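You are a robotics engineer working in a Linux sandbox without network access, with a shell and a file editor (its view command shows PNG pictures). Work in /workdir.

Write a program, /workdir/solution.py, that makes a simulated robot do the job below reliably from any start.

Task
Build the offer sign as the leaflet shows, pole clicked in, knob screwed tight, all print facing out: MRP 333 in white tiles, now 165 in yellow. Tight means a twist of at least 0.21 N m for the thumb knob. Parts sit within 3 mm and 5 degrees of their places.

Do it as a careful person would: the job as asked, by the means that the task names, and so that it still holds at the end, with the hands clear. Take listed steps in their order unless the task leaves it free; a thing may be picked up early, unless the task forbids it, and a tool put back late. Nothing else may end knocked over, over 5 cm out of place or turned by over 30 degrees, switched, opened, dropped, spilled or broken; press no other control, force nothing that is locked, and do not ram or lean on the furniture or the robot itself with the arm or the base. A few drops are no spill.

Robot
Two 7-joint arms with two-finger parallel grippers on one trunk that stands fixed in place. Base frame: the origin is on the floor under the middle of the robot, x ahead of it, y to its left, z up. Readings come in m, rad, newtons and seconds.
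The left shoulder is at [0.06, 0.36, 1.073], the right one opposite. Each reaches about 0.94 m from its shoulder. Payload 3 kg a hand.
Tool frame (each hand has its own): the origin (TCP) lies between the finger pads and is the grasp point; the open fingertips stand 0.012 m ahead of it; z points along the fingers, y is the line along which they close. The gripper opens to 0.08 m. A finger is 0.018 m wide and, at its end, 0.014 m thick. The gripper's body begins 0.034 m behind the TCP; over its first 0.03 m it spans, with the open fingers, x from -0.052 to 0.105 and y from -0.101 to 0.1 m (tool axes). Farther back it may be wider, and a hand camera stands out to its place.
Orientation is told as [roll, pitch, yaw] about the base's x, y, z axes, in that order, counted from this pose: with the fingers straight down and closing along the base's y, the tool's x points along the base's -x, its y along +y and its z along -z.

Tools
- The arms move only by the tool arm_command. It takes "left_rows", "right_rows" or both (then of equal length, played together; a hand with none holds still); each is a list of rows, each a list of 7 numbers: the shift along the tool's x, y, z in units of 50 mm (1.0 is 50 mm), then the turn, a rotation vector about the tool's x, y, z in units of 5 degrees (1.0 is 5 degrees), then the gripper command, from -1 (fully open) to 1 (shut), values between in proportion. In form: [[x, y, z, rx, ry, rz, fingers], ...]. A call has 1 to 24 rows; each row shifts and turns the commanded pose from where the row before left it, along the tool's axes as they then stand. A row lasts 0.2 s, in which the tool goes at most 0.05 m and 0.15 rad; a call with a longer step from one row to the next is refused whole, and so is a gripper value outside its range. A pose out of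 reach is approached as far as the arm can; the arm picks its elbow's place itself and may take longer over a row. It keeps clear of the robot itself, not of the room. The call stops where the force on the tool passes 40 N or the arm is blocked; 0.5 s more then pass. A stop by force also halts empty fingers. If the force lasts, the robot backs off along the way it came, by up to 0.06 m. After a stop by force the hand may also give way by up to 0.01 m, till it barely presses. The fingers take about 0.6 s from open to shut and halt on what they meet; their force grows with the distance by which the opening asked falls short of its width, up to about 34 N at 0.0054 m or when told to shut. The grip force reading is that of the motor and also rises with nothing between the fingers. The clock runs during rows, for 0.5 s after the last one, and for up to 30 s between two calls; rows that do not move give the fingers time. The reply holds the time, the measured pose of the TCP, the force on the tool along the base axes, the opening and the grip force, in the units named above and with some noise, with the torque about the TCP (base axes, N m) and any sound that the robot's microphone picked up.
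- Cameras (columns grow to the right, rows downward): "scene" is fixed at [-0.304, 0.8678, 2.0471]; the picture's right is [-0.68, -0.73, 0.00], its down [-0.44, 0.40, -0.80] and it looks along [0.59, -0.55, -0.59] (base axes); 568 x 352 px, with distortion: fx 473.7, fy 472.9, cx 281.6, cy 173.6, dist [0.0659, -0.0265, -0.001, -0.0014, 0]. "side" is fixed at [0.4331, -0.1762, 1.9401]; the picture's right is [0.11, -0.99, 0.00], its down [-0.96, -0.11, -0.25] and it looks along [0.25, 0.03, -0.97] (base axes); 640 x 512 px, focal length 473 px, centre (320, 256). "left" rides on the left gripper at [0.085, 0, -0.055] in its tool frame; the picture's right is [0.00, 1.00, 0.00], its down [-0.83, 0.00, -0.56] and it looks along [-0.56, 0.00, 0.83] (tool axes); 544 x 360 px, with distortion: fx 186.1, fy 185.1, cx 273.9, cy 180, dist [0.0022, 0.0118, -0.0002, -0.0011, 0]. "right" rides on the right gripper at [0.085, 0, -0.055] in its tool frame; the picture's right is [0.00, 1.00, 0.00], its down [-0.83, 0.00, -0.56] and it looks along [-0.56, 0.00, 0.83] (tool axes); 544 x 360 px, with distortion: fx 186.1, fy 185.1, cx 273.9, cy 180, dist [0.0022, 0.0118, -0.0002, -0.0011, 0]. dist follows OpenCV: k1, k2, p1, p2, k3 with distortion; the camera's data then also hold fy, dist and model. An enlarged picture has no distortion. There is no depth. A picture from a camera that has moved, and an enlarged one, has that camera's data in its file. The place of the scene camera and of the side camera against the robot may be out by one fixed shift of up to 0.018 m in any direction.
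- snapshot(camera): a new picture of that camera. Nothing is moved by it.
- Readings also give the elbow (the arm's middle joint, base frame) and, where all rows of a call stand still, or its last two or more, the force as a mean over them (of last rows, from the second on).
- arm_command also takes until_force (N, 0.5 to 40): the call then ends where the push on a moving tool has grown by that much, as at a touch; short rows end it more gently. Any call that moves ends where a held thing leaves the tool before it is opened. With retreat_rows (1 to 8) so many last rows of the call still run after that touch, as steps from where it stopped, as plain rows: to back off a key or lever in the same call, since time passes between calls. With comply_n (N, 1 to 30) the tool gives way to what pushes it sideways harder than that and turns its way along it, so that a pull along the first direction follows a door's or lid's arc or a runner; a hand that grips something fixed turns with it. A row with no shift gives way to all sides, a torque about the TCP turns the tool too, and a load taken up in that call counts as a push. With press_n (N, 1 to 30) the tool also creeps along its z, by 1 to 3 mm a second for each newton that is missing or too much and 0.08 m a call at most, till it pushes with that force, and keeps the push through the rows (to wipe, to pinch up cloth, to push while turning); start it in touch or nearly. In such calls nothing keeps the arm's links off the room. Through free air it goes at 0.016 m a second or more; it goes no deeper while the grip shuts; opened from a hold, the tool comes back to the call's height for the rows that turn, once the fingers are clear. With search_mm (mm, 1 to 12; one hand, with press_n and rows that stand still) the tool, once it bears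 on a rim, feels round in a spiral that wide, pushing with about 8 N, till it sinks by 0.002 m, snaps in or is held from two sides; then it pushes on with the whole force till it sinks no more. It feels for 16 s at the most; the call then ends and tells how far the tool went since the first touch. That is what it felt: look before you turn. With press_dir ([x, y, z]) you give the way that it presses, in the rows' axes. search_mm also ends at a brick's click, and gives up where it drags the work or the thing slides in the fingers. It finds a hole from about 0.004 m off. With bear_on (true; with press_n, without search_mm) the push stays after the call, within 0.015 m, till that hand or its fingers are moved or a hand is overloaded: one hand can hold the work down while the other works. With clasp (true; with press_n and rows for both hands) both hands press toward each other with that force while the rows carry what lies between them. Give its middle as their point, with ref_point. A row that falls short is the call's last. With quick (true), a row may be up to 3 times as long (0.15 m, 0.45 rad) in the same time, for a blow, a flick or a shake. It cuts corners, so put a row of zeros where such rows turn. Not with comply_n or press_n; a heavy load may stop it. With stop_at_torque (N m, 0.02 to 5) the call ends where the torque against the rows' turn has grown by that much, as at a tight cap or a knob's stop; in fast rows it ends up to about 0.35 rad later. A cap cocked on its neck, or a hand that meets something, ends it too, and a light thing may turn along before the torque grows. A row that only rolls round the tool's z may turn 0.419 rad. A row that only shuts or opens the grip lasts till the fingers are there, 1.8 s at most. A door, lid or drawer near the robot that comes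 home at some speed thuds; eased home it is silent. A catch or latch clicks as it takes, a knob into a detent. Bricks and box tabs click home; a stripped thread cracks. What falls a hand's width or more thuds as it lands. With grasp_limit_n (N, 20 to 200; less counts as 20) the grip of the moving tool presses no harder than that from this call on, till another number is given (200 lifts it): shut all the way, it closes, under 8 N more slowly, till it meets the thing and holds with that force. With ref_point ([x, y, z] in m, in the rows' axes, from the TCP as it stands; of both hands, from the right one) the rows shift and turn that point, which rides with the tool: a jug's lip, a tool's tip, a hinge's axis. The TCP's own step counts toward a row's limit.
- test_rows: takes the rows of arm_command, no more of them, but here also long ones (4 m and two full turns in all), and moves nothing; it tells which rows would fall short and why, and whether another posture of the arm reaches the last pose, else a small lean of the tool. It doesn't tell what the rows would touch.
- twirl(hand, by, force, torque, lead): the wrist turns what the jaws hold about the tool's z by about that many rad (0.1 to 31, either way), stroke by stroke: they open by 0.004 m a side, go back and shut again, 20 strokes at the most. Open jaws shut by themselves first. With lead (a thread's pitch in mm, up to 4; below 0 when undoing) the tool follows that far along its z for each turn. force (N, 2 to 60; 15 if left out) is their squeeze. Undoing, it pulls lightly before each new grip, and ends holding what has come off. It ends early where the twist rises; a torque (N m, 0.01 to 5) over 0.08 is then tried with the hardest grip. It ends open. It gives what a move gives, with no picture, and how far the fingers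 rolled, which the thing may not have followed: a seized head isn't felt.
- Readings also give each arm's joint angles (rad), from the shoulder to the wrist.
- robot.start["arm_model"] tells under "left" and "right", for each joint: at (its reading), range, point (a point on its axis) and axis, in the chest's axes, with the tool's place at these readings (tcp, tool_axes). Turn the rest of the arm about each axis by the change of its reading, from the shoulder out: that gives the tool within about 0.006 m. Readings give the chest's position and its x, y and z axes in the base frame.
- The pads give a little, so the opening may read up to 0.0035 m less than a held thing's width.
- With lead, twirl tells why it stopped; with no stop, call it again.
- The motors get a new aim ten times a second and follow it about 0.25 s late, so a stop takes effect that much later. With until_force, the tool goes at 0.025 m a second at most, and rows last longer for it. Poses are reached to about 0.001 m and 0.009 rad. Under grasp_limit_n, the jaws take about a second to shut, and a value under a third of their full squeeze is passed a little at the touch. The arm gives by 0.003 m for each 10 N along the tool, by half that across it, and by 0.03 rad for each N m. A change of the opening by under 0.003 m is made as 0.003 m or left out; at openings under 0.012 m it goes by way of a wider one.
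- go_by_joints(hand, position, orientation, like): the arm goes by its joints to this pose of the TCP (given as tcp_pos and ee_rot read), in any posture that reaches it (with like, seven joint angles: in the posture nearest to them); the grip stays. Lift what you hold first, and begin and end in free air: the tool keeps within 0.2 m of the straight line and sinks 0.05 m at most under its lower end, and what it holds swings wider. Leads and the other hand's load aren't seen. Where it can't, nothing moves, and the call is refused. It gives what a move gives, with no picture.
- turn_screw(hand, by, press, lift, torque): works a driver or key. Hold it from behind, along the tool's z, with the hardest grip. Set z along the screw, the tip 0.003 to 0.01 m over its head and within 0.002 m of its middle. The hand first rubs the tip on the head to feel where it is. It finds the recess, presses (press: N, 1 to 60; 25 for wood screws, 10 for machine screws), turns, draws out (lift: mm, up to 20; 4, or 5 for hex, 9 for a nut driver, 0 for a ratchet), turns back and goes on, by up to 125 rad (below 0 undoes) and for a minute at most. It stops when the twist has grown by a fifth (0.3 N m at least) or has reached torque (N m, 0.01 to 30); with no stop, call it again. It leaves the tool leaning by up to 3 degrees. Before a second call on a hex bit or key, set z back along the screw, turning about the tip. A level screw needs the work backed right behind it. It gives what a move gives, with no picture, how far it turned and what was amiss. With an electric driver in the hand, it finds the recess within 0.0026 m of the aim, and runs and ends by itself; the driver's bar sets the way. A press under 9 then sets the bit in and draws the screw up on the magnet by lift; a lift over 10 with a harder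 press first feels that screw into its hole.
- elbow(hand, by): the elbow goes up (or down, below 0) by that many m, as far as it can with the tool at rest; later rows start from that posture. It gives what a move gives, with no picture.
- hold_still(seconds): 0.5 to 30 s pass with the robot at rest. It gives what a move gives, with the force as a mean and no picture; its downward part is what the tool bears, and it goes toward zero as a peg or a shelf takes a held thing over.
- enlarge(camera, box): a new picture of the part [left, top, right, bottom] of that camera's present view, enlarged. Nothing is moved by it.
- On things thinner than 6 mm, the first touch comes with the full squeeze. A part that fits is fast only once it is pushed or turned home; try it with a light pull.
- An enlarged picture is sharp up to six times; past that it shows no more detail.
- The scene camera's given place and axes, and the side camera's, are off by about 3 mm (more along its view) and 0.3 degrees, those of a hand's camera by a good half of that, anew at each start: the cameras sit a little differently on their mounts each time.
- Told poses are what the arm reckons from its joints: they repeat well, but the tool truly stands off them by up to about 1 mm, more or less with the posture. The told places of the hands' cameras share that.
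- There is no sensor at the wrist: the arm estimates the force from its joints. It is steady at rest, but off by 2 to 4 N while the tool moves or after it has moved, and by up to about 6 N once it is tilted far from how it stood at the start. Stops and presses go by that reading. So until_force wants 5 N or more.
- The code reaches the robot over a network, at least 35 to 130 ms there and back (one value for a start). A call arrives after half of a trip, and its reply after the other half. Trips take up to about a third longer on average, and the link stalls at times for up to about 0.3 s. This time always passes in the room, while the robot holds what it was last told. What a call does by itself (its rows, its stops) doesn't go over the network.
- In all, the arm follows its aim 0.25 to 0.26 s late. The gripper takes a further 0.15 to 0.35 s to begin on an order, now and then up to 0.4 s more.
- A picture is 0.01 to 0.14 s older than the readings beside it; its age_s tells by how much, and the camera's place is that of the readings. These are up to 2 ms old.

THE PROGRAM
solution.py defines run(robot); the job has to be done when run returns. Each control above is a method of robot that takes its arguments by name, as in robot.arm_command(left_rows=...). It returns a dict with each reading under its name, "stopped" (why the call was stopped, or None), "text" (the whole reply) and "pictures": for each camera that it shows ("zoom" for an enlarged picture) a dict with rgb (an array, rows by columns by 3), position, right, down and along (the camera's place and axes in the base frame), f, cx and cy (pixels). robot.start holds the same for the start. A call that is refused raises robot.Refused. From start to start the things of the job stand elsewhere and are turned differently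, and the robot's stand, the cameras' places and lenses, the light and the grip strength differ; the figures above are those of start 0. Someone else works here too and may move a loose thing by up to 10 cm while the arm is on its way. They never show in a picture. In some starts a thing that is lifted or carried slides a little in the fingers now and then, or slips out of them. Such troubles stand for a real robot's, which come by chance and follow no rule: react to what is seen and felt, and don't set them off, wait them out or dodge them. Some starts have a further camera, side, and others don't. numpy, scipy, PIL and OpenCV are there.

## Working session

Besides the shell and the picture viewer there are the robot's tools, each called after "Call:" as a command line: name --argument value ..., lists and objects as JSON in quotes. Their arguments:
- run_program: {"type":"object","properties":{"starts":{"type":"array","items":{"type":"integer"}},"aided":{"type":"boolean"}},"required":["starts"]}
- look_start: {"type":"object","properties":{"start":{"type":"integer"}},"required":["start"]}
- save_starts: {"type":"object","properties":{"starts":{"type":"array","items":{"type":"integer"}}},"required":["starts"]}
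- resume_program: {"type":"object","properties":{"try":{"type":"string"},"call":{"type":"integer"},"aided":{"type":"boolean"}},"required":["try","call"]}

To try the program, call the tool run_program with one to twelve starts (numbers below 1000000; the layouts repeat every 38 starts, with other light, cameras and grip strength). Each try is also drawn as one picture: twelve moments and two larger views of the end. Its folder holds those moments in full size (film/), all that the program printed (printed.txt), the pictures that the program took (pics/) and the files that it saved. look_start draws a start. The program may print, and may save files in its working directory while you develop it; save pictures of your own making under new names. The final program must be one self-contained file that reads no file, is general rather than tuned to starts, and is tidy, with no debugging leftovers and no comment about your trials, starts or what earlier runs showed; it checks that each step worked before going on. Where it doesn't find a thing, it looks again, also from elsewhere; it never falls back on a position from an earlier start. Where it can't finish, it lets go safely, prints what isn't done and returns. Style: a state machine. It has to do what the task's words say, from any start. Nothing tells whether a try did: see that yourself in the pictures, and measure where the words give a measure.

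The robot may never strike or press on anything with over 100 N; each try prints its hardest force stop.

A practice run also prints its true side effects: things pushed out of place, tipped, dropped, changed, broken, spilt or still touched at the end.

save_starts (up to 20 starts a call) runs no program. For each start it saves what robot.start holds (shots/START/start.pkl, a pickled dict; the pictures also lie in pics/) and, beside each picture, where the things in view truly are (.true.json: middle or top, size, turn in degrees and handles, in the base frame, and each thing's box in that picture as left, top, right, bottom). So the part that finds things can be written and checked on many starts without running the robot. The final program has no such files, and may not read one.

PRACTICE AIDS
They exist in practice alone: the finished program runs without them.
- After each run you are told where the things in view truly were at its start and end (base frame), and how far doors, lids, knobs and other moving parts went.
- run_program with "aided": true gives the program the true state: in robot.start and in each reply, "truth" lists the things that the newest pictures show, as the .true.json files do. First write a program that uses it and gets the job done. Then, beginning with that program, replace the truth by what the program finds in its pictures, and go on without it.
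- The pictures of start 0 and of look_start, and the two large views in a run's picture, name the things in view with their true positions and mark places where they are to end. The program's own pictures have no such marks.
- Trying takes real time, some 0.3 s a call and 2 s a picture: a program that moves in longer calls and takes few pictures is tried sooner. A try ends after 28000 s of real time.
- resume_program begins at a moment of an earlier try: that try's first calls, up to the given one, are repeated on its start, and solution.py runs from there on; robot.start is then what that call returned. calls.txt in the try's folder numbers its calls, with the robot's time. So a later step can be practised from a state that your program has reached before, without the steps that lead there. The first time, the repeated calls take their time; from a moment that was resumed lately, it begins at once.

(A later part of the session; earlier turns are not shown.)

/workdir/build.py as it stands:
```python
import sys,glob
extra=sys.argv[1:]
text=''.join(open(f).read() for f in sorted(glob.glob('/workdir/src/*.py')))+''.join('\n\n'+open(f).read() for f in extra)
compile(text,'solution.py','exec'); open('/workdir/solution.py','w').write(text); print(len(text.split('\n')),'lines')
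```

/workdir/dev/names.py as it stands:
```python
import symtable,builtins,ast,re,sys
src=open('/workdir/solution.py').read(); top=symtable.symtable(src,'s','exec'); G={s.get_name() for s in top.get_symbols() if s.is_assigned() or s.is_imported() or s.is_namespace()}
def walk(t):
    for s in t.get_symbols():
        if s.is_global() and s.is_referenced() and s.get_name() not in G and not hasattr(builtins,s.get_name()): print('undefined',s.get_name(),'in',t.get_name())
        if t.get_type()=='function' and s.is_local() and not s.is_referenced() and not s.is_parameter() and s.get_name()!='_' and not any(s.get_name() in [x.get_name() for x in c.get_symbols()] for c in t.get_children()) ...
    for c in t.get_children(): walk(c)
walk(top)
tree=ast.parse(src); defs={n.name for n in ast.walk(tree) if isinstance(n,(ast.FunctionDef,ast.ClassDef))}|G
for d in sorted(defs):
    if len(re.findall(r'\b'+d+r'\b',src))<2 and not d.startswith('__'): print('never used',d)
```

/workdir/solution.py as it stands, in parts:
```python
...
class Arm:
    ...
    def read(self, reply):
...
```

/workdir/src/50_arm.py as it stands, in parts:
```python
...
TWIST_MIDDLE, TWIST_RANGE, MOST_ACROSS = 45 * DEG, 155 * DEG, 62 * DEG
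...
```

```bash
cd /workdir && cat src/67_plans.py
```

```text
# ---------------------------------------------------------------------------
# Plans: which arm moves a part with which grip, and where it stops on the way.
# ---------------------------------------------------------------------------

MOST_LEAN, MOST_CHECKS = 61 * DEG, 2500

# offset: the part's end pose in the axes of the seat's base.  With no seat the part is just laid on the table.
Move = namedtuple("Move", "cost arm part grip seat offset")


def strain(arm, poses, rise, least_spare=10 * MM, most_cant=0.12):
    """How hard it is for the arm to stand at each pose and to rise from it; infinite where it cannot."""
    lean, cant, twist = np.arccos(np.clip(-poses[..., 2, 2], -1, 1)), abs(poses[..., 2, 1]), abs(arm.twist(poses))
    spare = np.minimum(arm.spare_reach(poses), arm.spare_reach(shift(z=rise) @ poses))
    cost = 12 * np.maximum(0.04 - spare, 0) + np.maximum(twist - TWIST_RANGE + 0.3, 0) + 0.02 * twist + 0.3 * lean + cant
    for failed in arm.failures:
        there = np.linalg.norm(poses[..., :3, 3] - failed[:3, 3], axis=-1) < 0.02
        cost = cost + 0.6 * (there & (np.sum(poses[..., :3, :3] * failed[:3, :3], axis=(-1, -2)) > 1 + 2 * math.cos(8 * DEG)))
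    return np.where((lean < MOST_LEAN) & (cant < most_cant) & (spare > least_spare) & (twist < TWIST_RANGE), cost, np.inf)


def clear_of_table(world, poses):
    """A quick test for many poses: whether the hand stays above the table or in front of it."""
    local = invert(world.station.pose) @ poses
    back, height = (local[..., axis, :3] @ HAND.corners.T + local[..., axis, 3:] for axis in (1, 2))
    return ((height > 0) | (back < TABLE_FRONT * MM)).all(axis=-1)


def roomy(world, arm, pose, opening, *but):
    """Whether the hand has room at this pose, and on its way there from above."""
    return all(world.room(arm, drawn_back(pose, length), opening, *but) > 0.4 * MM for length in (0, 0.012, 0.025))


class Relay:
    """The ways to bring a part into one of the goals, at once or from stop to stop.

    Its tables hold the cost of taking the part and of putting it down, by place, arm, grip and spin.
    Place 0 is where the part is.  Whether the hand has room is checked only along the cheapest way."""

    def __init__(self, world, part, stops, goals, grips):
        self.world, self.part, self.seats = world, part, [None, *stops, *goals]
        self.ends = np.array([seat in goals for seat in self.seats])
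        holder = part.base if part.base in world.arms else None
        self.grips = [holder.grip._replace(pose=invert(part.offset), cost=0.0), *grips] if holder else grips
        self.spins = np.array(spins_of(part.shape))
        self.places = np.array([part.pose, *(seat.goal(seat.offsets[0]) for seat in self.seats[1:])])
        self.tools = self.places[:, None, None] @ self.spins @ np.array([each.pose for each in self.grips])[:, None]
        put = np.stack([strain(arm, self.tools, goals[0].entry + 0.012) for arm in world.arms], axis=1)
        take = put.copy()
        take[0] = [strain(arm, self.tools[0], part.lift, 4 * MM, 0.6) for arm in world.arms]
        take += 1 + np.array([each.cost for each in self.grips])[:, None]
        put[0] = take[self.ends] = np.inf
        for place, tools in enumerate(self.tools):
            sunk = ~clear_of_table(world, tools)
            take[place][:, sunk] = put[place][:, sunk] = np.inf
        self.tables, self.checked = {"take": take, "put": put}, set()
        if holder:
            in_hand = (0, world.arms.index(holder), 0, 0)
            take[0], take[in_hand] = np.inf, 0.0
            self.checked.add(("take", in_hand))

    def cheapest(self):
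        """The cost of the cheapest way, and its entries in the tables."""
        take, put = self.tables["take"], self.tables["put"]
        takes, puts = take.min(axis=3), put.min(axis=3)
        ahead, before = np.where(self.ends, 0.0, np.inf), None
        while not np.array_equal(ahead, before):
            onward = puts + ahead[:, None, None]
            totals = takes + onward.min(axis=0)
            ahead, before = np.minimum(ahead, totals.min(axis=(1, 2))), ahead
        place, entries = 0, []
        while 0 < ahead[place] < np.inf:
            hand = np.unravel_index(totals[place].argmin(), totals[place].shape)
            entries.append(("take", (place, *hand, take[place][hand].argmin())))
            place = onward[(slice(None), *hand)].argmin()
            entries.append(("put", (place, *hand, put[place][hand].argmin())))
        return ahead[0], entries

    def has_room(self, kind, index):
        place, arm, number, spin = index
        each = self.grips[number]
        short = 0.0 if kind == "take" else min(each.short, self.seats[place].entry) if self.seats[place].entry else 2 * MM
        tool = drawn_back(raised(self.tools[place, number, spin], short), each.feel / 2 * (place == 0))
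        with self.world.supposing():
            self.part.attach(None, raised(self.places[place], short))
            return roomy(self.world, self.world.arms[arm], tool, each.opening if kind == "take" else each.width + RELEASE)

    def first_move(self):
        for _ in range(MOST_CHECKS):
            cost, entries = self.cheapest()
            if not entries:
                break
            unchecked = [entry for entry in (entries[0], *entries[:0:-1]) if entry not in self.checked]
            if not unchecked:
                (_, arm, number, taken), (place, _, _, put) = entries[0][1], entries[1][1]
                each, seat = self.grips[number], self.seats[place]
                return Move(cost, self.world.arms[arm], self.part, each._replace(pose=self.spins[taken] @ each.pose),
                            seat, seat.offsets[0] @ self.spins[put] @ invert(self.spins[taken]))
            kind, index = unchecked[0]
            self.checked.add((kind, index))
            if not self.has_room(kind, index):
                self.tables[kind][index] = np.inf
        return None


def store_stops(world, part):
    """The free places in the holders in which a part can wait to be taken anew."""
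    shape, stands = part.shape, [((0, 0, 0), 0)]
    base, places = {WHITE_TILE: (world.rack, RACK_WHITE + RACK_YELLOW), YELLOW_TILE: (world.rack, RACK_YELLOW),
                    PLATE: (world.holder, [HOLDER_PLATE]), DISC: (world.holder, [HOLDER_DISC, HOLDER_PLATE]),
                    POLE: (world.holder, [HOLDER_POLE])}.get(shape, (None, []))
    if shape is PLATE:
        stands += [((55, 0, 22.5), 90), ((-55, 0, 22.5), -90)]
    seats = [Seat(base, shape, at(place) @ turn(EZ, spin) @ turn(EY, roll * DEG) @ invert(at(tip)),
                  SOCKET_DEPTH if shape is POLE else SLOT_DEPTH, tip)
             for place, (tip, roll), spin in product(places, stands, (0, math.pi) if shape in CARDS else (0,))]
    return [seat for seat in seats if world.clear_for(part, seat.goal(seat.offsets[0]), base)]


def free_spots(world, part):
    """The freest spots of the table: one for each arm, and one for both."""
    others = world.bodies(part, world.station)
    spots = world.table_spots(np.arange(-0.3, 0.9, 0.04), (-0.055, -0.015, 0.025))
    gaps = np.array([clearance([(KNOB, shift(*spot))], others, part.shape.size + 0.05) for spot in spots])
    spans = [np.linalg.norm(spots - arm.shoulder, axis=1) for arm in world.arms]
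    return spots[list({np.argmax(gaps - 0.25 * span) for span in (*spans, np.maximum(*spans) * 2)})]


def off_the_edge(world, shape, pose):
    """The pose, moved back as far as need be for the shape to lie well within the table's edge."""
    front = carry(invert(world.station.pose) @ pose, shape.corners)[:, 1].min()
    return nudged(pose, world.station.pose[:3, 1] * max(TABLE_FRONT * MM + 0.015 - front, 0))


def table_stops(world, part):
    """Ways to lay a part down on the table."""
    poses = [off_the_edge(world, part.shape, shift(*spot) @ rest)
             for spot in free_spots(world, part) for rest in ways_to_rest(part.shape, part.shape is KNOB)]
    return [world.bare_place(part.shape, pose) for pose in poses if world.clear_for(part, raised(pose, 6 * MM))]


def next_move(world, parts, seat, makeshift=True):
    """The move that brings one of the parts into the seat, or to a stop on the way there, or None."""
    usual = GRIPS[seat.shape]
    stages = [(usual, []), (usual, [table_stops if seat.shape is KNOB else store_stops])]
    if makeshift:
        stages.append((usual + MAKESHIFTS[seat.shape], [store_stops, table_stops]))
    for grips, kinds in stages:
        moves = [Relay(world, part, [stop for kind in kinds for stop in kind(world, part)], [seat], grips).first_move()
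                 for part in parts]
        if any(moves):
            return min(filter(None, moves), key=lambda move: move.cost)
    return None


def clearing_move(world, parts, plan):
    """A move that sets the frame, the disc or the plate aside, if the plan for the parts works without it; or None."""
    loose = [thing for thing in (world.frame, world.disc, world.plate) if thing not in parts and thing.root is not world.foot]
    hindering = []
    for group in [*combinations(loose, 1), *combinations(loose, 2)]:
        with world.supposing():
            for thing in group:
                thing.attach(None, None)
            if not set(group) & set(hindering) and plan():
                hindering += group
    for thing in hindering:
        stops = table_stops(world, thing)
        move = stops and Relay(world, thing, [], stops, GRIPS[thing.shape] + MAKESHIFTS[thing.shape]).first_move()
        if move:
            return move
    return next(filter(None, (fishing_move(world, thing) for thing in hindering)), None)


def rough_grips(part, chance):
    """Random tool poses whose pads have all of the part between them in one of its directions, give or take a turn.

    Also gives the openings that they need, and how poor their hold is."""
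    shape = part.shape
    low, high = shape.corners.min(axis=0), shape.corners.max(axis=0)
    body = chance.uniform(low, high, (600, 3))
    body = np.vstack([body[shape.depth(np.eye(4), body) < 0], shape.points[thinned(np.arange(len(shape.points)), 300)]])
    angles = np.c_[chance.choice(ALL_ROUND, 4000) + chance.normal(0, 3, 4000), chance.uniform(-1, 1, (4000, 2)) * (32, 52)]
    tools = np.tile(DOWN, (4000, 1, 1))
    tools[:, :3, :3] = Rotation.from_euler("ZXY", angles, degrees=True).as_matrix() @ DOWN[:3, :3]
    axes = part.pose[:3, :3].T @ tools[:, :3, :3]
    points = chance.choice(shape.points, 4000) - (axes @ chance.uniform((-5, 0, -2), (5, 0, 8), (4000, 3))[..., None])[..., 0] * MM
    local = (body - points[:, None]) @ axes
    between = (abs(local[..., 0]) < 7.5 * MM) & (abs(local[..., 2] - 2 * MM) < 7.5 * MM)
    nearest = abs(axes[..., 1]).argmax(axis=1)
    (first, last), (start, end) = ((values.min(axis=1, where=between, initial=1), values.max(axis=1, where=between, initial=-1))
                                   for values in (local[..., 1], body.T[nearest]))
    tools[:, :3, 3] = carry(part.pose, points + axes[..., 1] * (first + last)[:, None] / 2)
    skews, openings = np.arccos(abs(axes[..., 1]).max(axis=1)), last - first + chance.uniform(4, 12, 4000) * MM
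    good = (skews < 35 * DEG) & (end - start > 0.85 * (high - low)[nearest]) & (openings < FULL_OPENING)
    return tools[good], openings[good], skews[good] + len(body) / 100 / between[good].sum(axis=1)


def squared(offset):
    """A part's pose in the tool's axes, once the pads have turned its nearest axis onto the line on which they close."""
    axis = max(np.vstack([offset[:3, :3].T, -offset[:3, :3].T]), key=lambda each: each[1])
    return turn(unit(np.cross(axis, EY)), math.acos(min(axis[1], 1.0))) @ offset


def fishing_move(world, part):
    """A move that gets hold of a part anyhow, so that it can be laid down in the open; or None."""
    tools, openings, costs = (np.concatenate(column) for column in zip(*(rough_grips(part, world.chance) for _ in range(12))))
    fingers = finger_shape(2).points[finger_shape(2).points[:, 2] > -0.03]
    fingers = fingers[thinned(np.arange(len(fingers)), 120)]
    points = (fingers + np.sign(fingers * EY) * (openings[:, None, None] / 2 - MM)) @ np.swapaxes(tools[:, :3, :3], 1, 2)
    points += tools[:, None, :3, 3]
    gaps = np.min([shape.depth(place, points).min(axis=1) for shape, place in world.bodies()
                   if shape.nearest(place, [part.middle], 0.2) < part.shape.size + 0.06], axis=0)
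    costs += np.where((gaps > 0) & clear_of_table(world, tools), np.maximum(1 - gaps / (3 * MM), 0), np.inf)
    costs = costs + [strain(arm, tools, part.lift, 4 * MM, 0.6) for arm in world.arms]
    for side, number in zip(*np.unravel_index(np.argsort(costs, axis=None)[:MOST_CHECKS], costs.shape)):
        arm, tool, opening = world.arms[side], tools[number], openings[number]
        if costs[side, number] < np.inf and roomy(world, arm, tool, opening) and all(
                world.room(arm, tool, gap, part) > 0 for gap in np.arange(opening - 0.012, 0, -0.012)):
            each = Grip(invert(part.pose) @ tool, opening - 4 * MM, opening, MAKESHIFT, 0.0, 2 * MM)
            return Move(costs[side, number], arm, part, each, None, None)
    return None


def laying_stand(world, arm):
    """The arm's pose with its load just above a roomy spot of the table, and as flat as may be."""
    part, stands = world.load_of(arm), []
    others = world.bodies(part, world.station)
    for spot, yaw, lean in product(free_spots(world, part), ALL_ROUND, range(-45, 46, 15)):
        pose = turn(EZ, yaw * DEG) @ turn(EY, lean * DEG) @ DOWN @ part.offset
        heights = carry(pose, part.shape.corners)[:, 2]
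        pose = nudged(pose, spot + 0.022 * EZ - np.append(carry(pose, part.shape.middle)[:2], heights.min()))
        pose = off_the_edge(world, part.shape, pose)
        cost = 12 * np.ptp(heights) - 20 * clearance([(part.shape, pose)], others, 0.05)
        pose = pose @ invert(part.offset)
        stands.append((cost + strain(arm, pose, 0.02) + arm.length(arm.pose, pose), pose))
    for cost, pose in sorted(stands, key=lambda stand: stand[0]):
        if cost < math.inf and world.room(arm, raised(pose, -0.012), min(arm.gap + RELEASE, FULL_OPENING)) > 3 * MM:
            return pose
    raise NoWay(f"there is no room to lay the {part.name} down")


def twirl_stand(arms, knob):
    """The arm that best turns a knob whose seat is at this pose, and its upright pose for that."""
    pose = shift(*knob[:3, 3]) @ at((0, 0, KNOB_LOOSE + KNOB_GRASP)) @ DOWN
    arm = max(arms, key=lambda arm: arm.spare_reach(pose))
    return arm, nudged(pose, rotation=-arm.twist(pose) * EZ)


def pressing_stand(world, card):
    """An arm, and its pose with the shut fingertips on the top of a card."""
    top, stands = carry(card.pose, (0, 0, card.shape.corners[:, 2].max())), []
    for arm, each in product(world.arms, GRIPS[card.shape]):
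        pose = card.pose @ each.pose
        tips = carry(pose, finger_shape(0).corners)
        pose = nudged(pose, top - tips[tips[:, 2] < tips[:, 2].min() + 0.3 * MM].mean(axis=0))
        stands.append((strain(arm, pose, 0.02, 4 * MM) + distance(arm.pose, pose) + angle_between(arm.pose, pose), arm, pose))
    for cost, arm, pose in sorted(stands, key=lambda stand: stand[0]):
        if cost < math.inf and roomy(world, arm, pose, 0.0, card):
            return arm, pose
    raise NoWay(f"no hand can press the {card.name} home")


def foot_pulls(world):
    """The free level shifts of the foot after which a hand can turn the knob, the best first."""
    foot, pulls = world.foot, []
    others = world.bodies(world.station, *world.family(foot))
    for pull in product(np.arange(0, -0.13, -0.008), (0, 0.02, -0.02), [0.0]):
        way = [(FOOT, nudged(foot.pose, np.array(pull) * share)) for share in (0.25, 0.5, 0.75, 1)]
        end, length = way[-1][1], float(np.linalg.norm(pull))
        overhang = max(TABLE_FRONT * MM - carry(invert(world.station.pose) @ end, FOOT.corners)[:, 1].min(), 0)
        if not length or overhang < 0.02 and clearance(way, others, 0.01) > 0.007:
            knob = end @ at(POLE_IN_FOOT) @ at(FRAME_ON_POLE) @ at(KNOB_ON_FRAME)
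            bother = 13 * length + 0.2 * bool(length) + 4 * abs(pull[1]) + 30 * overhang
            pulls.append((float(strain(*twirl_stand(world.arms, knob), 0.006)) + bother, pull))
    return [np.array(pull) for cost, pull in sorted(pulls) if cost < math.inf]
```

```bash
cd /workdir
cp -r src src_044 && python3 build.py dev/trace.py && python3 dev/names.py | grep -v unused | head; python3 -c "import ast;ast.parse(open('solution.py').read())" && cat dev/sumlog.py
```

```text
3021 lines
never used resume
import sys,glob,re
for f in sorted(glob.glob(f'/workdir/runs/{sys.argv[1]}_*/log.txt')):
    L=open(f).read().split('\n'); d=f[:-7]
    last=[l for l in L if l.startswith('#')][-1]
    sb=[l.strip()[8:70] for l in L if 'SETBACK' in l]; kn=[]
    for i,l in enumerate(L):
        if l.startswith('#') and 'start_knob' in l:
            n=0
            for x in L[i+1:]:
                if x.startswith('#'): break
                n+='touch' in x
            kn.append(n-1)
    mis=[[float(x) for x in l.split()[1:]] for l in L if l.strip().startswith('misfit')]
    print(d.split('start')[1][:-1],last,'knob tries',kn,'thuds',sum('thud' in l for l in L),'worst misfit',[max(m[k] for m in mis) for k in range(3)] if mis else '', 'CRASH' if any('CRASH' in l for l in L) else '',sb[:7],len(sb) if len(sb)>7 else '',open(d+'printed.txt').read().strip().split('\n')[-1][:50])
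```

Call:
run_program --starts '[228,229,230,231,232,233,234,235,236,237,238,239]' --aided true

```text
start 228: the program ran to its end; ended at 902 s after 544 calls; force stops 0; side effects: none; picture: runs/044_start228/film.png
truly, at the start (base frame, m): sign foot middle [0.785, -0.107, 0.9], turned -101.0 degrees; sign frame middle [0.814, -0.353, 0.944], turned -90.0 degrees; name plate middle [0.695, -0.305, 0.906], turned -90.0 degrees; offer disc middle [0.715, -0.415, 0.929], turned -90.0 degrees; white number three tile middle [0.702, 0.299, 0.905], turned -90.0 degrees; white number three tile middle [0.702, 0.185, 0.905], turned -90.0 degrees; white number three tile middle [0.702, 0.071, 0.905], turned -90.0 degrees; yellow number one tile middle [0.758, 0.185, 0.914], turned -90.0 degrees; yellow number six tile middle [0.758, 0.071, 0.914], turned -90.0 degrees; yellow number five tile middle [0.758, 0.299, 0.914], turned -90.0 degrees; sign pole middle [0.85, -0.493, 0.974], turned -90.0 degrees; thumb knob middle [0.657, -0.395, 0.888], turned -45.0 degrees; white number two tile middle [0.702, 0.128, 0.905], turned -90.0 degrees; white number eight tile middle [0.702, 0.242, 0.905], turned -90.0 degrees; sign parts holder middle [0.77, -0.375, 0.895], turned -90.0 degrees; yellow number eight tile middle [0.758, 0.128, 0.914], turned -90.0 degrees
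truly, at the end (base frame, m): sign foot middle [0.73, -0.109, 0.9], turned -101.0 degrees; sign frame middle [0.741, -0.112, 1.003], turned -100.0 degrees; name plate middle [0.759, -0.07, 1.071], turned -100.0 degrees; offer disc middle [0.74, -0.179, 1.094], turned -100.0 degrees; white number three tile middle [0.727, -0.115, 1.028], turned -100.0 degrees; white number three tile middle [0.714, -0.189, 1.028], turned -100.0 degrees; white number three tile middle [0.721, -0.152, 1.028], turned -100.0 degrees; yellow number one tile middle [0.707, -0.087, 0.977], turned -100.0 degrees; yellow number six tile middle [0.699, -0.135, 0.977], turned -100.0 degrees; yellow number five tile middle [0.691, -0.182, 0.977], turned -100.0 degrees; sign pole middle [0.772, -0.117, 0.979], turned -10.0 degrees; thumb knob middle [0.771, -0.117, 1.073], turned -7.0 degrees
Setback: the left arm was stopped: stopped in row 5 (left hand): the held thing left the tool; the commanded pose is now the measured one.
The sign is built.

start 229: the program ran to its end; ended at 915 s after 545 calls; force stops 0; side effects: none; picture: runs/044_start229/film.png
truly, at the start (base frame, m): sign foot middle [0.759, -0.046, 0.9], turned -91.0 degrees; sign frame middle [0.761, -0.287, 0.944], turned -93.0 degrees; name plate middle [0.644, -0.234, 0.906], turned -93.0 degrees; offer disc middle [0.659, -0.344, 0.929], turned -93.0 degrees; white number three tile middle [0.652, 0.349, 0.905], turned -90.0 degrees; white number three tile middle [0.652, 0.235, 0.905], turned -90.0 degrees; white number three tile middle [0.652, 0.121, 0.905], turned -90.0 degrees; yellow number one tile middle [0.708, 0.235, 0.914], turned -90.0 degrees; yellow number six tile middle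 [0.708, 0.121, 0.914], turned -90.0 degrees; yellow number five tile middle [0.708, 0.349, 0.914], turned -90.0 degrees; sign pole middle [0.79, -0.429, 0.974], turned -93.0 degrees; thumb knob middle [0.913, -0.401, 0.888], turned -25.0 degrees; white number eight tile middle [0.652, 0.292, 0.905], turned -90.0 degrees; yellow number seven tile middle [0.708, 0.292, 0.914], turned -90.0 degrees; sign parts holder middle [0.716, -0.307, 0.895], turned -93.0 degrees; white number two tile middle [0.652, 0.178, 0.905], turned -90.0 degrees
truly, at the end (base frame, m): sign foot middle [0.706, -0.048, 0.9], turned -90.0 degrees; sign frame middle [0.717, -0.048, 1.003], turned -91.0 degrees; name plate middle [0.728, -0.004, 1.071], turned -91.0 degrees; offer disc middle [0.725, -0.114, 1.094], turned -91.0 degrees; white number three tile middle [0.704, -0.052, 1.028], turned -91.0 degrees; white number three tile middle [0.703, -0.09, 1.028], turned -91.0 degrees; white number three tile middle [0.703, -0.129, 1.028], turned -91.0 degrees; yellow number one tile middle [0.68, -0.029, 0.977], turned -91.0 degrees; yellow number six tile middle [0.679, -0.076, 0.976], turned -90.0 degrees; yellow number five tile middle [0.679, -0.125, 0.976], turned -91.0 degrees; sign pole middle [0.748, -0.048, 0.979], turned -90.0 degrees; thumb knob middle [0.748, -0.048, 1.073], turned -90.0 degrees; white number eight tile middle [0.652, 0.292, 0.905], turned -90.0 degrees
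Setback: the frame is not where it was.
The sign is built.

start 230: the program ran to its end; ended at 1040 s after 616 calls; force stops 0; side effects: none; picture: runs/044_start230/film.png
truly, at the start (base frame, m): sign foot middle [0.764, 0.04, 0.9], turned -75.0 degrees; sign frame middle [0.814, -0.203, 0.944], turned -90.0 degrees; name plate middle [0.695, -0.155, 0.906], turned -90.0 degrees; offer disc middle [0.715, -0.265, 0.929], turned -90.0 degrees; white number three tile middle [0.702, 0.449, 0.905], turned -90.0 degrees; white number three tile middle [0.702, 0.335, 0.905], turned -90.0 degrees; white number three tile middle [0.702, 0.221, 0.905], turned -90.0 degrees; yellow number one tile middle [0.758, 0.335, 0.914], turned -90.0 degrees; yellow number six tile middle [0.758, 0.221, 0.914], turned -90.0 degrees; yellow number five tile middle [0.758, 0.449, 0.914], turned -90.0 degrees; sign pole middle [0.85, -0.343, 0.974], turned -90.0 degrees; thumb knob middle [0.882, -0.422, 0.888], turned 46.0 degrees; white number two tile middle [0.702, 0.278, 0.905], turned -90.0 degrees; white number eight tile middle [0.702, 0.392, 0.905], turned -90.0 degrees; yellow number eight tile middle [0.758, 0.278, 0.914], turned -90.0 degrees; number tile holder middle [0.73, 0.335, 0.887], turned -90.0 degrees
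truly, at the end (base frame, m): sign foot middle [0.693, 0.045, 0.9], turned -74.0 degrees; sign frame middle [0.703, 0.047, 1.003], turned -74.0 degrees; name plate middle [0.702, 0.092, 1.071], turned -74.0 degrees; offer disc middle [0.731, -0.013, 1.094], turned -74.0 degrees; white number three tile middle [0.692, 0.039, 1.028], turned -74.0 degrees; white number three tile middle [0.702, 0.003, 1.028], turned -74.0 degrees; white number three tile middle [0.712, -0.034, 1.028], turned -74.0 degrees; yellow number one tile middle [0.662, 0.055, 0.977], turned -74.0 degrees; yellow number six tile middle [0.675, 0.01, 0.977], turned -74.0 degrees; yellow number five tile middle [0.688, -0.037, 0.977], turned -74.0 degrees; sign pole middle [0.733, 0.056, 0.979], turned -74.0 degrees; thumb knob middle [0.733, 0.056, 1.073], turned 76.0 degrees; white number eight tile middle [0.702, 0.392, 0.905], turned -90.0 degrees
truly, parts that move: spray bottle trigger turns from 0 (shut) to 20 (open) degrees: -0 at the start, -0 to -0 on the way, -0 at the end
Setback: the name plate did not go in.
The sign is built.

start 231: the program ran to its end; ended at 931 s after 559 calls; force stops 0; side effects: none; picture: runs/044_start231/film.png
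truly, at the start (base frame, m): sign foot middle [0.776, -0.02, 0.9], turned -86.0 degrees; sign frame middle [0.814, -0.253, 0.944], turned -90.0 degrees; name plate middle [0.695, -0.205, 0.906], turned -90.0 degrees; offer disc middle [0.715, -0.315, 0.929], turned -90.0 degrees; white number three tile middle [0.702, 0.399, 0.905], turned -90.0 degrees; white number three tile middle [0.702, 0.285, 0.905], turned -90.0 degrees; white number three tile middle [0.702, 0.171, 0.905], turned -90.0 degrees; yellow number one tile middle [0.758, 0.285, 0.914], turned -90.0 degrees; yellow number six tile middle [0.758, 0.171, 0.914], turned -90.0 degrees; yellow number five tile middle [0.758, 0.399, 0.914], turned -90.0 degrees; sign pole middle [0.85, -0.393, 0.974], turned -90.0 degrees; thumb knob middle [0.696, -0.474, 0.888], turned -43.0 degrees; white number eight tile middle [0.702, 0.342, 0.905], turned -90.0 degrees; white number two tile middle [0.702, 0.228, 0.905], turned -90.0 degrees; yellow number seven tile middle [0.758, 0.342, 0.914], turned -90.0 degrees; yellow number eight tile middle [0.758, 0.228, 0.914], turned -90.0 degrees
truly, at the end (base frame, m): sign foot middle [0.691, -0.022, 0.9], turned -86.0 degrees; sign frame middle [0.702, -0.022, 1.003], turned -86.0 degrees; name plate middle [0.71, 0.023, 1.071], turned -86.0 degrees; offer disc middle [0.716, -0.087, 1.094], turned -86.0 degrees; white number three tile middle [0.689, -0.028, 1.028], turned -86.0 degrees; white number three tile middle [0.691, -0.065, 1.028], turned -86.0 degrees; white number three tile middle [0.694, -0.103, 1.028], turned -86.0 degrees; yellow number one tile middle [0.663, -0.005, 0.977], turned -86.0 degrees; yellow number six tile middle [0.666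, -0.053, 0.977], turned -86.0 degrees; yellow number five tile middle [0.67, -0.101, 0.977], turned -86.0 degrees; sign pole middle [0.733, -0.02, 0.979], turned 4.0 degrees; thumb knob middle [0.733, -0.02, 1.073], turned -23.0 degrees; white number eight tile middle [0.703, 0.342, 0.905], turned -90.0 degrees
truly, parts that move: spray bottle trigger turns from 0 (shut) to 20 (open) degrees: -0 at the start, -0 to -0 on the way, -0 at the end
Setback: the disc does not sit home.
The sign is built.

start 232: the program ran to its end; ended at 989 s after 554 calls; force stops 1, the hardest at 42 N; side effects: none; picture: runs/044_start232/film.png
truly, at the start (base frame, m): sign foot middle [0.746, 0.039, 0.9], turned -94.0 degrees; sign frame middle [0.767, -0.218, 0.944], turned -90.0 degrees; name plate middle [0.648, -0.171, 0.906], turned -90.0 degrees; offer disc middle [0.669, -0.281, 0.929], turned -90.0 degrees; white number three tile middle [0.652, 0.449, 0.905], turned -90.0 degrees; white number three tile middle [0.652, 0.335, 0.905], turned -90.0 degrees; white number three tile middle [0.652, 0.221, 0.905], turned -90.0 degrees; yellow number one tile middle [0.708, 0.335, 0.914], turned -90.0 degrees; yellow number six tile middle [0.708, 0.221, 0.914], turned -90.0 degrees; yellow number five tile middle [0.708, 0.449, 0.914], turned -90.0 degrees; sign pole middle [0.804, -0.358, 0.974], turned -90.0 degrees; thumb knob middle [0.911, -0.295, 0.888], turned -79.0 degrees; sign parts holder middle [0.724, -0.241, 0.895], turned -90.0 degrees; price card middle [0.966, -0.355, 1.215], turned -90.0 degrees; sponge middle [0.885, -0.16, 0.892]; white number two tile middle [0.652, 0.278, 0.905], turned -90.0 degrees
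truly, at the end (base frame, m): sign foot middle [0.696, 0.042, 0.9], turned -94.0 degrees; sign frame middle [0.707, 0.041, 1.003], turned -94.0 degrees; name plate middle [0.721, 0.085, 1.071], turned -94.0 degrees; offer disc middle [0.713, -0.025, 1.094], turned -94.0 degrees; white number three tile middle [0.693, 0.037, 1.028], turned -94.0 degrees; white number three tile middle [0.691, -0.001, 1.028], turned -94.0 degrees; white number three tile middle [0.688, -0.039, 1.028], turned -94.0 degrees; yellow number one tile middle [0.671, 0.062, 0.977], turned -94.0 degrees; yellow number six tile middle [0.668, 0.015, 0.977], turned -94.0 degrees; yellow number five tile middle [0.665, -0.033, 0.977], turned -94.0 degrees; sign pole middle [0.738, 0.039, 0.979], turned -94.0 degrees; thumb knob middle [0.738, 0.039, 1.073], turned -106.0 degrees; white number eight tile middle [0.652, 0.392, 0.905], turned -90.0 degrees; yellow number seven tile middle [0.708, 0.392, 0.914], turned -90.0 degrees; white number two tile middle [0.652, 0.278, 0.905], turned -90.0 degrees; number tile holder middle [0.68, 0.335, 0.887], turned -90.0 degrees
truly, parts that move: spray bottle trigger turns from 0 (shut) to 20 (open) degrees: -0 at the start, -0 to -0 on the way, -0 at the end
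Setback: the right arm was stopped: stopped in row 1 (right hand): the force on the tool passed its limit at 42 N (the readings are from after the stop); the commanded pose is now the measured one.
Setback: the frame is not where it was.
The sign is built.

start 233: the program ran to its end; ended at 2614 s after 1199 calls; force stops 0; side effects: none; picture: runs/044_start233/film.png
truly, at the start (base frame, m): sign foot middle [0.74, -0.008, 0.9], turned -90.0 degrees; sign frame middle [0.764, -0.296, 0.944], turned 85.0 degrees; name plate middle [0.648, -0.231, 0.906], turned -97.0 degrees; offer disc middle [0.654, -0.343, 0.929], turned -97.0 degrees; white number three tile middle [0.652, 0.399, 0.905], turned -90.0 degrees; white number three tile middle [0.652, 0.285, 0.905], turned -90.0 degrees; white number three tile middle [0.652, 0.171, 0.905], turned -90.0 degrees; yellow number one tile middle [0.708, 0.285, 0.914], turned -90.0 degrees; yellow number six tile middle [0.708, 0.171, 0.914], turned -90.0 degrees; yellow number five tile middle [0.708, 0.399, 0.914], turned -90.0 degrees; sign pole middle [0.778, -0.437, 0.974], turned -97.0 degrees; thumb knob middle [0.681, -0.221, 0.896], turned 79.0 degrees; white number eight tile middle [0.652, 0.342, 0.905], turned -90.0 degrees; white number two tile middle [0.652, 0.228, 0.905], turned -90.0 degrees; yellow number seven tile middle [0.708, 0.342, 0.914], turned -90.0 degrees; yellow number eight tile middle [0.708, 0.228, 0.914], turned -90.0 degrees
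truly, at the end (base frame, m): sign foot middle [0.686, -0.009, 0.9], turned -90.0 degrees; sign frame middle [0.697, -0.009, 1.003], turned -91.0 degrees; name plate middle [0.708, 0.034, 1.071], turned -91.0 degrees; offer disc middle [0.631, -0.576, 0.878], turned -81.0 degrees; white number three tile middle [0.684, -0.013, 1.028], turned -91.0 degrees; white number three tile middle [0.683, -0.051, 1.028], turned -90.0 degrees; white number three tile middle [0.683, -0.09, 1.028], turned -91.0 degrees; yellow number one tile middle [0.66, 0.011, 0.977], turned -91.0 degrees; yellow number six tile middle [0.659, -0.037, 0.977], turned -91.0 degrees; yellow number five tile middle [0.659, -0.086, 0.977], turned -91.0 degrees; sign pole middle [0.728, -0.009, 0.979], turned -90.0 degrees; thumb knob middle [0.728, -0.009, 1.073], turned -18.0 degrees; white number eight tile middle [0.652, 0.342, 0.905], turned -90.0 degrees; yellow number seven tile middle [0.708, 0.342, 0.914], turned -90.0 degrees
truly, parts that move: spray bottle trigger turns from 0 (shut) to 20 (open) degrees: -0 at the start, -0 to -0 on the way, -0 at the end
Setback: the left arm was stopped: stopped in row 4 (left hand): the held thing left the tool; the commanded pose is now the measured one.
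Setback: no hand can bring the yellow tile to its place.
Setback: no hand can bring the yellow tile to its place.
Setback: no hand can bring the yellow tile to its place.
Setback: the disc did not go in.
Setback: the disc did not go in.
Setback: the disc did not go in.
Setback: the disc did not go in.
Setback: the disc did not go in.
Setback: the disc did not go in.
Setback: the disc did not go in.
Setback: the disc did not go in.
Setback: the disc did not go in.
Setback: the disc did not go in.
Setback: the disc did not go in.
Setback: the disc did not go in.
Setback: the disc did not go in.
Not done: disc in the frame.

start 234: the program ran to its end; ended at 804 s after 475 calls; force stops 0; side effects: none; picture: runs/044_start234/film.png
truly, at the start (base frame, m): sign foot middle [0.709, 0.092, 0.9], turned -103.0 degrees; sign frame middle [0.764, -0.153, 0.944], turned -90.0 degrees; name plate middle [0.645, -0.105, 0.906], turned -90.0 degrees; offer disc middle [0.665, -0.215, 0.929], turned -90.0 degrees; white number three tile middle [0.652, 0.499, 0.905], turned -90.0 degrees; white number three tile middle [0.652, 0.385, 0.905], turned -90.0 degrees; white number three tile middle [0.652, 0.271, 0.905], turned -90.0 degrees; yellow number one tile middle [0.708, 0.385, 0.914], turned -90.0 degrees; yellow number six tile middle [0.708, 0.271, 0.914], turned -90.0 degrees; yellow number five tile middle [0.708, 0.499, 0.914], turned -90.0 degrees; sign pole middle [0.8, -0.293, 0.974], turned -90.0 degrees; thumb knob middle [0.905, -0.2, 0.888], turned -132.0 degrees; sign parts holder middle [0.72, -0.175, 0.895], turned -90.0 degrees; white number two tile middle [0.652, 0.328, 0.905], turned -90.0 degrees; white number eight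 tile middle [0.652, 0.442, 0.905], turned -90.0 degrees; sponge middle [0.885, -0.11, 0.892]
truly, at the end (base frame, m): sign foot middle [0.69, 0.094, 0.9], turned -103.0 degrees; sign frame middle [0.7, 0.091, 1.003], turned -103.0 degrees; name plate middle [0.721, 0.132, 1.071], turned -103.0 degrees; offer disc middle [0.696, 0.025, 1.094], turned -103.0 degrees; white number three tile middle [0.686, 0.089, 1.028], turned -103.0 degrees; white number three tile middle [0.678, 0.052, 1.028], turned -102.0 degrees; white number three tile middle [0.67, 0.015, 1.028], turned -103.0 degrees; yellow number one tile middle [0.668, 0.118, 0.977], turned -103.0 degrees; yellow number six tile middle [0.658, 0.071, 0.977], turned -103.0 degrees; yellow number five tile middle [0.647, 0.024, 0.977], turned -103.0 degrees; sign pole middle [0.731, 0.084, 0.979], turned -103.0 degrees; thumb knob middle [0.731, 0.084, 1.073], turned -134.0 degrees; white number eight tile middle [0.652, 0.442, 0.905], turned -90.0 degrees; white number two tile middle [0.652, 0.328, 0.905], turned -90.0 degrees; yellow number seven tile middle [0.708, 0.442, 0.914], turned -90.0 degrees; number tile holder middle [0.68, 0.385, 0.887], turned -90.0 degrees
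truly, parts that move: spray bottle trigger turns from 0 (shut) to 20 (open) degrees: -0 at the start, -0 to -0 on the way, -0 at the end
The sign is built.

start 235: the program ran to its end; ended at 907 s after 502 calls; force stops 0; side effects: none; picture: runs/044_start235/film.png
truly, at the start (base frame, m): sign foot middle [0.683, 0.031, 0.9], turned -83.0 degrees; sign frame middle [0.714, -0.203, 0.944], turned -90.0 degrees; name plate middle [0.595, -0.155, 0.906], turned -90.0 degrees; offer disc middle [0.615, -0.265, 0.929], turned -90.0 degrees; white number three tile middle [0.602, 0.449, 0.905], turned -90.0 degrees; white number three tile middle [0.602, 0.335, 0.905], turned -90.0 degrees; white number three tile middle [0.602, 0.221, 0.905], turned -90.0 degrees; yellow number one tile middle [0.658, 0.335, 0.914], turned -90.0 degrees; yellow number six tile middle [0.658, 0.221, 0.914], turned -90.0 degrees; yellow number five tile middle [0.658, 0.449, 0.914], turned -90.0 degrees; sign pole middle [0.75, -0.343, 0.974], turned -90.0 degrees; thumb knob middle [0.555, -0.335, 0.888], turned 99.0 degrees; sign parts holder middle [0.67, -0.225, 0.895], turned -90.0 degrees; white number two tile middle [0.602, 0.278, 0.905], turned -90.0 degrees; white number eight tile middle [0.602, 0.392, 0.905], turned -90.0 degrees; yellow number eight tile middle [0.658, 0.278, 0.914], turned -90.0 degrees
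truly, at the end (base frame, m): sign foot middle [0.694, 0.03, 0.9], turned -86.0 degrees; sign frame middle [0.704, 0.031, 1.003], turned -86.0 degrees; name plate middle [0.712, 0.075, 1.071], turned -86.0 degrees; offer disc middle [0.72, -0.033, 1.094], turned -86.0 degrees; white number three tile middle [0.692, 0.026, 1.028], turned -86.0 degrees; white number three tile middle [0.694, -0.012, 1.028], turned -86.0 degrees; white number three tile middle [0.697, -0.05, 1.028], turned -86.0 degrees; yellow number one tile middle [0.666, 0.047, 0.977], turned -86.0 degrees; yellow number six tile middle [0.669, 0.0, 0.977], turned -86.0 degrees; yellow number five tile middle [0.672, -0.048, 0.977], turned -86.0 degrees; sign pole middle [0.736, 0.033, 0.979], turned -86.0 degrees; thumb knob middle [0.736, 0.033, 1.073], turned 93.0 degrees; white number eight tile middle [0.602, 0.392, 0.905], turned -90.0 degrees; yellow number seven tile middle [0.658, 0.392, 0.914], turned -90.0 degrees; white number two tile middle [0.602, 0.278, 0.905], turned -90.0 degrees; number tile holder middle [0.63, 0.335, 0.887], turned -90.0 degrees
Setback: the right arm was stopped: stopped in row 4 (right hand): the held thing left the tool; the commanded pose is now the measured one.
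Setback: the white tile did not go in.
The sign is built.

start 236: the program ran to its end; ended at 786 s after 451 calls; force stops 0; side effects: none; picture: runs/044_start236/film.png
truly, at the start (base frame, m): sign foot middle [0.677, 0.001, 0.9], turned -94.0 degrees; sign frame middle [0.714, -0.253, 0.944], turned -90.0 degrees; name plate middle [0.595, -0.205, 0.906], turned -90.0 degrees; offer disc middle [0.615, -0.315, 0.929], turned -90.0 degrees; white number three tile middle [0.602, 0.399, 0.905], turned -90.0 degrees; white number three tile middle [0.602, 0.285, 0.905], turned -90.0 degrees; white number three tile middle [0.602, 0.171, 0.905], turned -90.0 degrees; yellow number one tile middle [0.658, 0.285, 0.914], turned -90.0 degrees; yellow number six tile middle [0.658, 0.171, 0.914], turned -90.0 degrees; yellow number five tile middle [0.658, 0.399, 0.914], turned -90.0 degrees; sign pole middle [0.75, -0.393, 0.974], turned -90.0 degrees; thumb knob middle [0.75, -0.457, 0.888], turned -138.0 degrees; white number two tile middle [0.602, 0.228, 0.905], turned -90.0 degrees; white number eight tile middle [0.602, 0.342, 0.905], turned -90.0 degrees; yellow number eight tile middle [0.658, 0.228, 0.914], turned -90.0 degrees; number tile holder middle [0.63, 0.285, 0.887], turned -90.0 degrees
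truly, at the end (base frame, m): sign foot middle [0.677, 0.001, 0.9], turned -94.0 degrees; sign frame middle [0.688, 0.0, 1.003], turned -94.0 degrees; name plate middle [0.702, 0.044, 1.071], turned -94.0 degrees; offer disc middle [0.694, -0.067, 1.094], turned -94.0 degrees; white number three tile middle [0.675, -0.004, 1.028], turned -94.0 degrees; white number three tile middle [0.672, -0.043, 1.028], turned -94.0 degrees; white number three tile middle [0.67, -0.08, 1.028], turned -94.0 degrees; yellow number one tile middle [0.654, 0.021, 0.977], turned -94.0 degrees; yellow number six tile middle [0.649, -0.027, 0.977], turned -94.0 degrees; yellow number five tile middle [0.645, -0.075, 0.977], turned -94.0 degrees; sign pole middle [0.719, -0.002, 0.979], turned -4.0 degrees; thumb knob middle [0.719, -0.002, 1.073], turned -118.0 degrees; white number eight tile middle [0.602, 0.342, 0.905], turned -90.0 degrees; yellow number seven tile middle [0.658, 0.342, 0.914], turned -90.0 degrees; number tile holder middle [0.63, 0.285, 0.887], turned -90.0 degrees; white number two tile middle [0.602, 0.228, 0.905], turned -90.0 degrees
truly, parts that move: spray bottle trigger turns from 0 (shut) to 20 (open) degrees: -0 at the start, -0 to -0 on the way, -0 at the end
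The sign is built.

start 237: the program ran to its end; ended at 1178 s after 487 calls; force stops 0; side effects: sg pole on the floor; picture: runs/044_start237/film.png
truly, at the start (base frame, m): sign foot middle [0.772, -0.116, 0.9], turned -83.0 degrees; sign frame middle [0.768, -0.366, 0.944], turned -92.0 degrees; name plate middle [0.65, -0.314, 0.906], turned -92.0 degrees; offer disc middle [0.667, -0.425, 0.929], turned -92.0 degrees; white number three tile middle [0.652, 0.299, 0.905], turned -90.0 degrees; white number three tile middle [0.652, 0.185, 0.905], turned -90.0 degrees; white number three tile middle [0.652, 0.071, 0.905], turned -90.0 degrees; yellow number one tile middle [0.708, 0.185, 0.914], turned -90.0 degrees; yellow number six tile middle [0.708, 0.071, 0.914], turned -90.0 degrees; yellow number five tile middle [0.708, 0.299, 0.914], turned -90.0 degrees; sign pole middle [0.8, -0.507, 0.974], turned -92.0 degrees; thumb knob middle [0.692, -0.507, 0.896], turned -36.0 degrees; yellow number seven tile middle [0.708, 0.242, 0.914], turned -90.0 degrees; yellow number eight tile middle [0.708, 0.128, 0.914], turned -90.0 degrees; white number eight tile middle [0.652, 0.242, 0.905], turned -90.0 degrees; white number two tile middle [0.652, 0.128, 0.905], turned -90.0 degrees
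truly, at the end (base frame, m): sign foot middle [0.731, -0.118, 0.9], turned -83.0 degrees; sign frame middle [0.768, -0.366, 0.944], turned -92.0 degrees; name plate middle [0.65, -0.315, 0.906], turned -92.0 degrees; offer disc middle [0.667, -0.425, 0.929], turned -92.0 degrees; white number three tile middle [0.652, 0.299, 0.905], turned -90.0 degrees; white number three tile middle [0.652, 0.185, 0.905], turned -90.0 degrees; white number three tile middle [0.652, 0.071, 0.905], turned -90.0 degrees; yellow number one tile middle [0.708, 0.185, 0.914], turned -90.0 degrees; yellow number six tile middle [0.708, 0.071, 0.914], turned -90.0 degrees; yellow number five tile middle [0.708, 0.299, 0.914], turned -90.0 degrees; sign pole middle [0.277, -0.165, 0.008], turned 49.0 degrees; thumb knob middle [0.692, -0.507, 0.896], turned -36.0 degrees
truly, parts that move: spray bottle trigger turns from 0 (shut) to 20 (open) degrees: -0 at the start, -0 to -0 on the way, -0 at the end
Setback: the right arm was stopped: stopped in row 9 (right hand): the held thing left the tool; the commanded pose is now the measured one.
The pole is nowhere to be seen.
Not done: pole clicked into the foot; frame on the pole; knob screwed tight; yellow 1 in the now row; yellow 6 in the now row; yellow 5 in the now row; white 3 in the MRP row; white 3 in the MRP row; white 3 in the MRP row; name plate in the frame; disc in the frame.

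start 238: the program ran to its end; ended at 896 s after 521 calls; force stops 0; side effects: none; picture: runs/044_start238/film.png
truly, at the start (base frame, m): sign foot middle [0.656, 0.087, 0.9], turned -97.0 degrees; sign frame middle [0.679, -0.352, 0.942], turned 90.0 degrees; name plate middle [0.595, -0.105, 0.906], turned -90.0 degrees; offer disc middle [0.615, -0.215, 0.929], turned -90.0 degrees; white number three tile middle [0.602, 0.499, 0.905], turned -90.0 degrees; white number three tile middle [0.602, 0.385, 0.905], turned -90.0 degrees; white number three tile middle [0.602, 0.271, 0.905], turned -90.0 degrees; yellow number one tile middle [0.658, 0.385, 0.914], turned -90.0 degrees; yellow number six tile middle [0.658, 0.271, 0.914], turned -90.0 degrees; yellow number five tile middle [0.658, 0.499, 0.914], turned -90.0 degrees; sign pole middle [0.75, -0.293, 0.974], turned -90.0 degrees; thumb knob middle [0.536, -0.096, 0.888], turned -142.0 degrees; sign parts holder middle [0.67, -0.175, 0.895], turned -90.0 degrees; white number two tile middle [0.602, 0.328, 0.905], turned -90.0 degrees; yellow number eight tile middle [0.658, 0.328, 0.914], turned -90.0 degrees; white number eight tile middle [0.602, 0.442, 0.905], turned -90.0 degrees
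truly, at the end (base frame, m): sign foot middle [0.656, 0.087, 0.9], turned -96.0 degrees; sign frame middle [0.666, 0.086, 1.003], turned -96.0 degrees; name plate middle [0.681, 0.128, 1.071], turned -96.0 degrees; offer disc middle [0.672, 0.019, 1.094], turned -96.0 degrees; white number three tile middle [0.653, 0.081, 1.028], turned -95.0 degrees; white number three tile middle [0.649, 0.044, 1.028], turned -96.0 degrees; white number three tile middle [0.645, 0.006, 1.028], turned -96.0 degrees; yellow number one tile middle [0.631, 0.108, 0.977], turned -96.0 degrees; yellow number six tile middle [0.627, 0.06, 0.977], turned -96.0 degrees; yellow number five tile middle [0.622, 0.012, 0.977], turned -96.0 degrees; sign pole middle [0.697, 0.082, 0.979], turned -96.0 degrees; thumb knob middle [0.697, 0.082, 1.073], turned -64.0 degrees; white number eight tile middle [0.602, 0.442, 0.905], turned -90.0 degrees; yellow number seven tile middle [0.658, 0.442, 0.914], turned -90.0 degrees; white number two tile middle [0.602, 0.328, 0.905], turned -90.0 degrees; number tile holder middle [0.63, 0.385, 0.887], turned -90.0 degrees
truly, parts that move: spray bottle trigger turns from 0 (shut) to 20 (open) degrees: -0 at the start, -0 to -0 on the way, -0 at the end
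Setback: the left arm was stopped: stopped in row 5 (left hand): the held thing left the tool; the commanded pose is now the measured one.
Setback: the left arm has no free way.
The sign is built.

start 239: the program ran to its end; ended at 807 s after 458 calls; force stops 0; side effects: none; picture: runs/044_start239/film.png
truly, at the start (base frame, m): sign foot middle [0.717, -0.109, 0.9], turned -95.0 degrees; sign frame middle [0.849, -0.421, 0.943], turned 2.0 degrees; name plate middle [0.645, -0.305, 0.906], turned -90.0 degrees; offer disc middle [0.665, -0.415, 0.929], turned -90.0 degrees; white number three tile middle [0.652, 0.299, 0.905], turned -90.0 degrees; white number three tile middle [0.652, 0.185, 0.905], turned -90.0 degrees; white number three tile middle [0.652, 0.071, 0.905], turned -90.0 degrees; yellow number one tile middle [0.708, 0.185, 0.914], turned -90.0 degrees; yellow number six tile middle [0.708, 0.071, 0.914], turned -90.0 degrees; yellow number five tile middle [0.708, 0.299, 0.914], turned -90.0 degrees; sign pole middle [0.8, -0.493, 0.974], turned -90.0 degrees; thumb knob middle [0.644, -0.58, 0.888], turned -152.0 degrees; sign parts holder middle [0.72, -0.375, 0.895], turned -90.0 degrees; white number two tile middle [0.652, 0.128, 0.905], turned -90.0 degrees; yellow number eight tile middle [0.708, 0.128, 0.914], turned -90.0 degrees; white number eight tile middle [0.652, 0.242, 0.905], turned -90.0 degrees
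truly, at the end (base frame, m): sign foot middle [0.707, -0.11, 0.9], turned -95.0 degrees; sign frame middle [0.717, -0.111, 1.003], turned -96.0 degrees; name plate middle [0.733, -0.068, 1.071], turned -96.0 degrees; offer disc middle [0.721, -0.177, 1.094], turned -96.0 degrees; white number three tile middle [0.704, -0.114, 1.028], turned -96.0 degrees; white number three tile middle [0.7, -0.152, 1.028], turned -96.0 degrees; white number three tile middle [0.696, -0.19, 1.028], turned -96.0 degrees; yellow number one tile middle [0.682, -0.088, 0.977], turned -96.0 degrees; yellow number six tile middle [0.678, -0.136, 0.977], turned -96.0 degrees; yellow number five tile middle [0.673, -0.183, 0.977], turned -96.0 degrees; sign pole middle [0.748, -0.114, 0.979], turned -6.0 degrees; thumb knob middle [0.748, -0.114, 1.073], turned -115.0 degrees
truly, parts that move: spray bottle trigger turns from 0 (shut) to 20 (open) degrees: -0 at the start, -0 to -0 on the way, -0 at the end
The sign is built.
```

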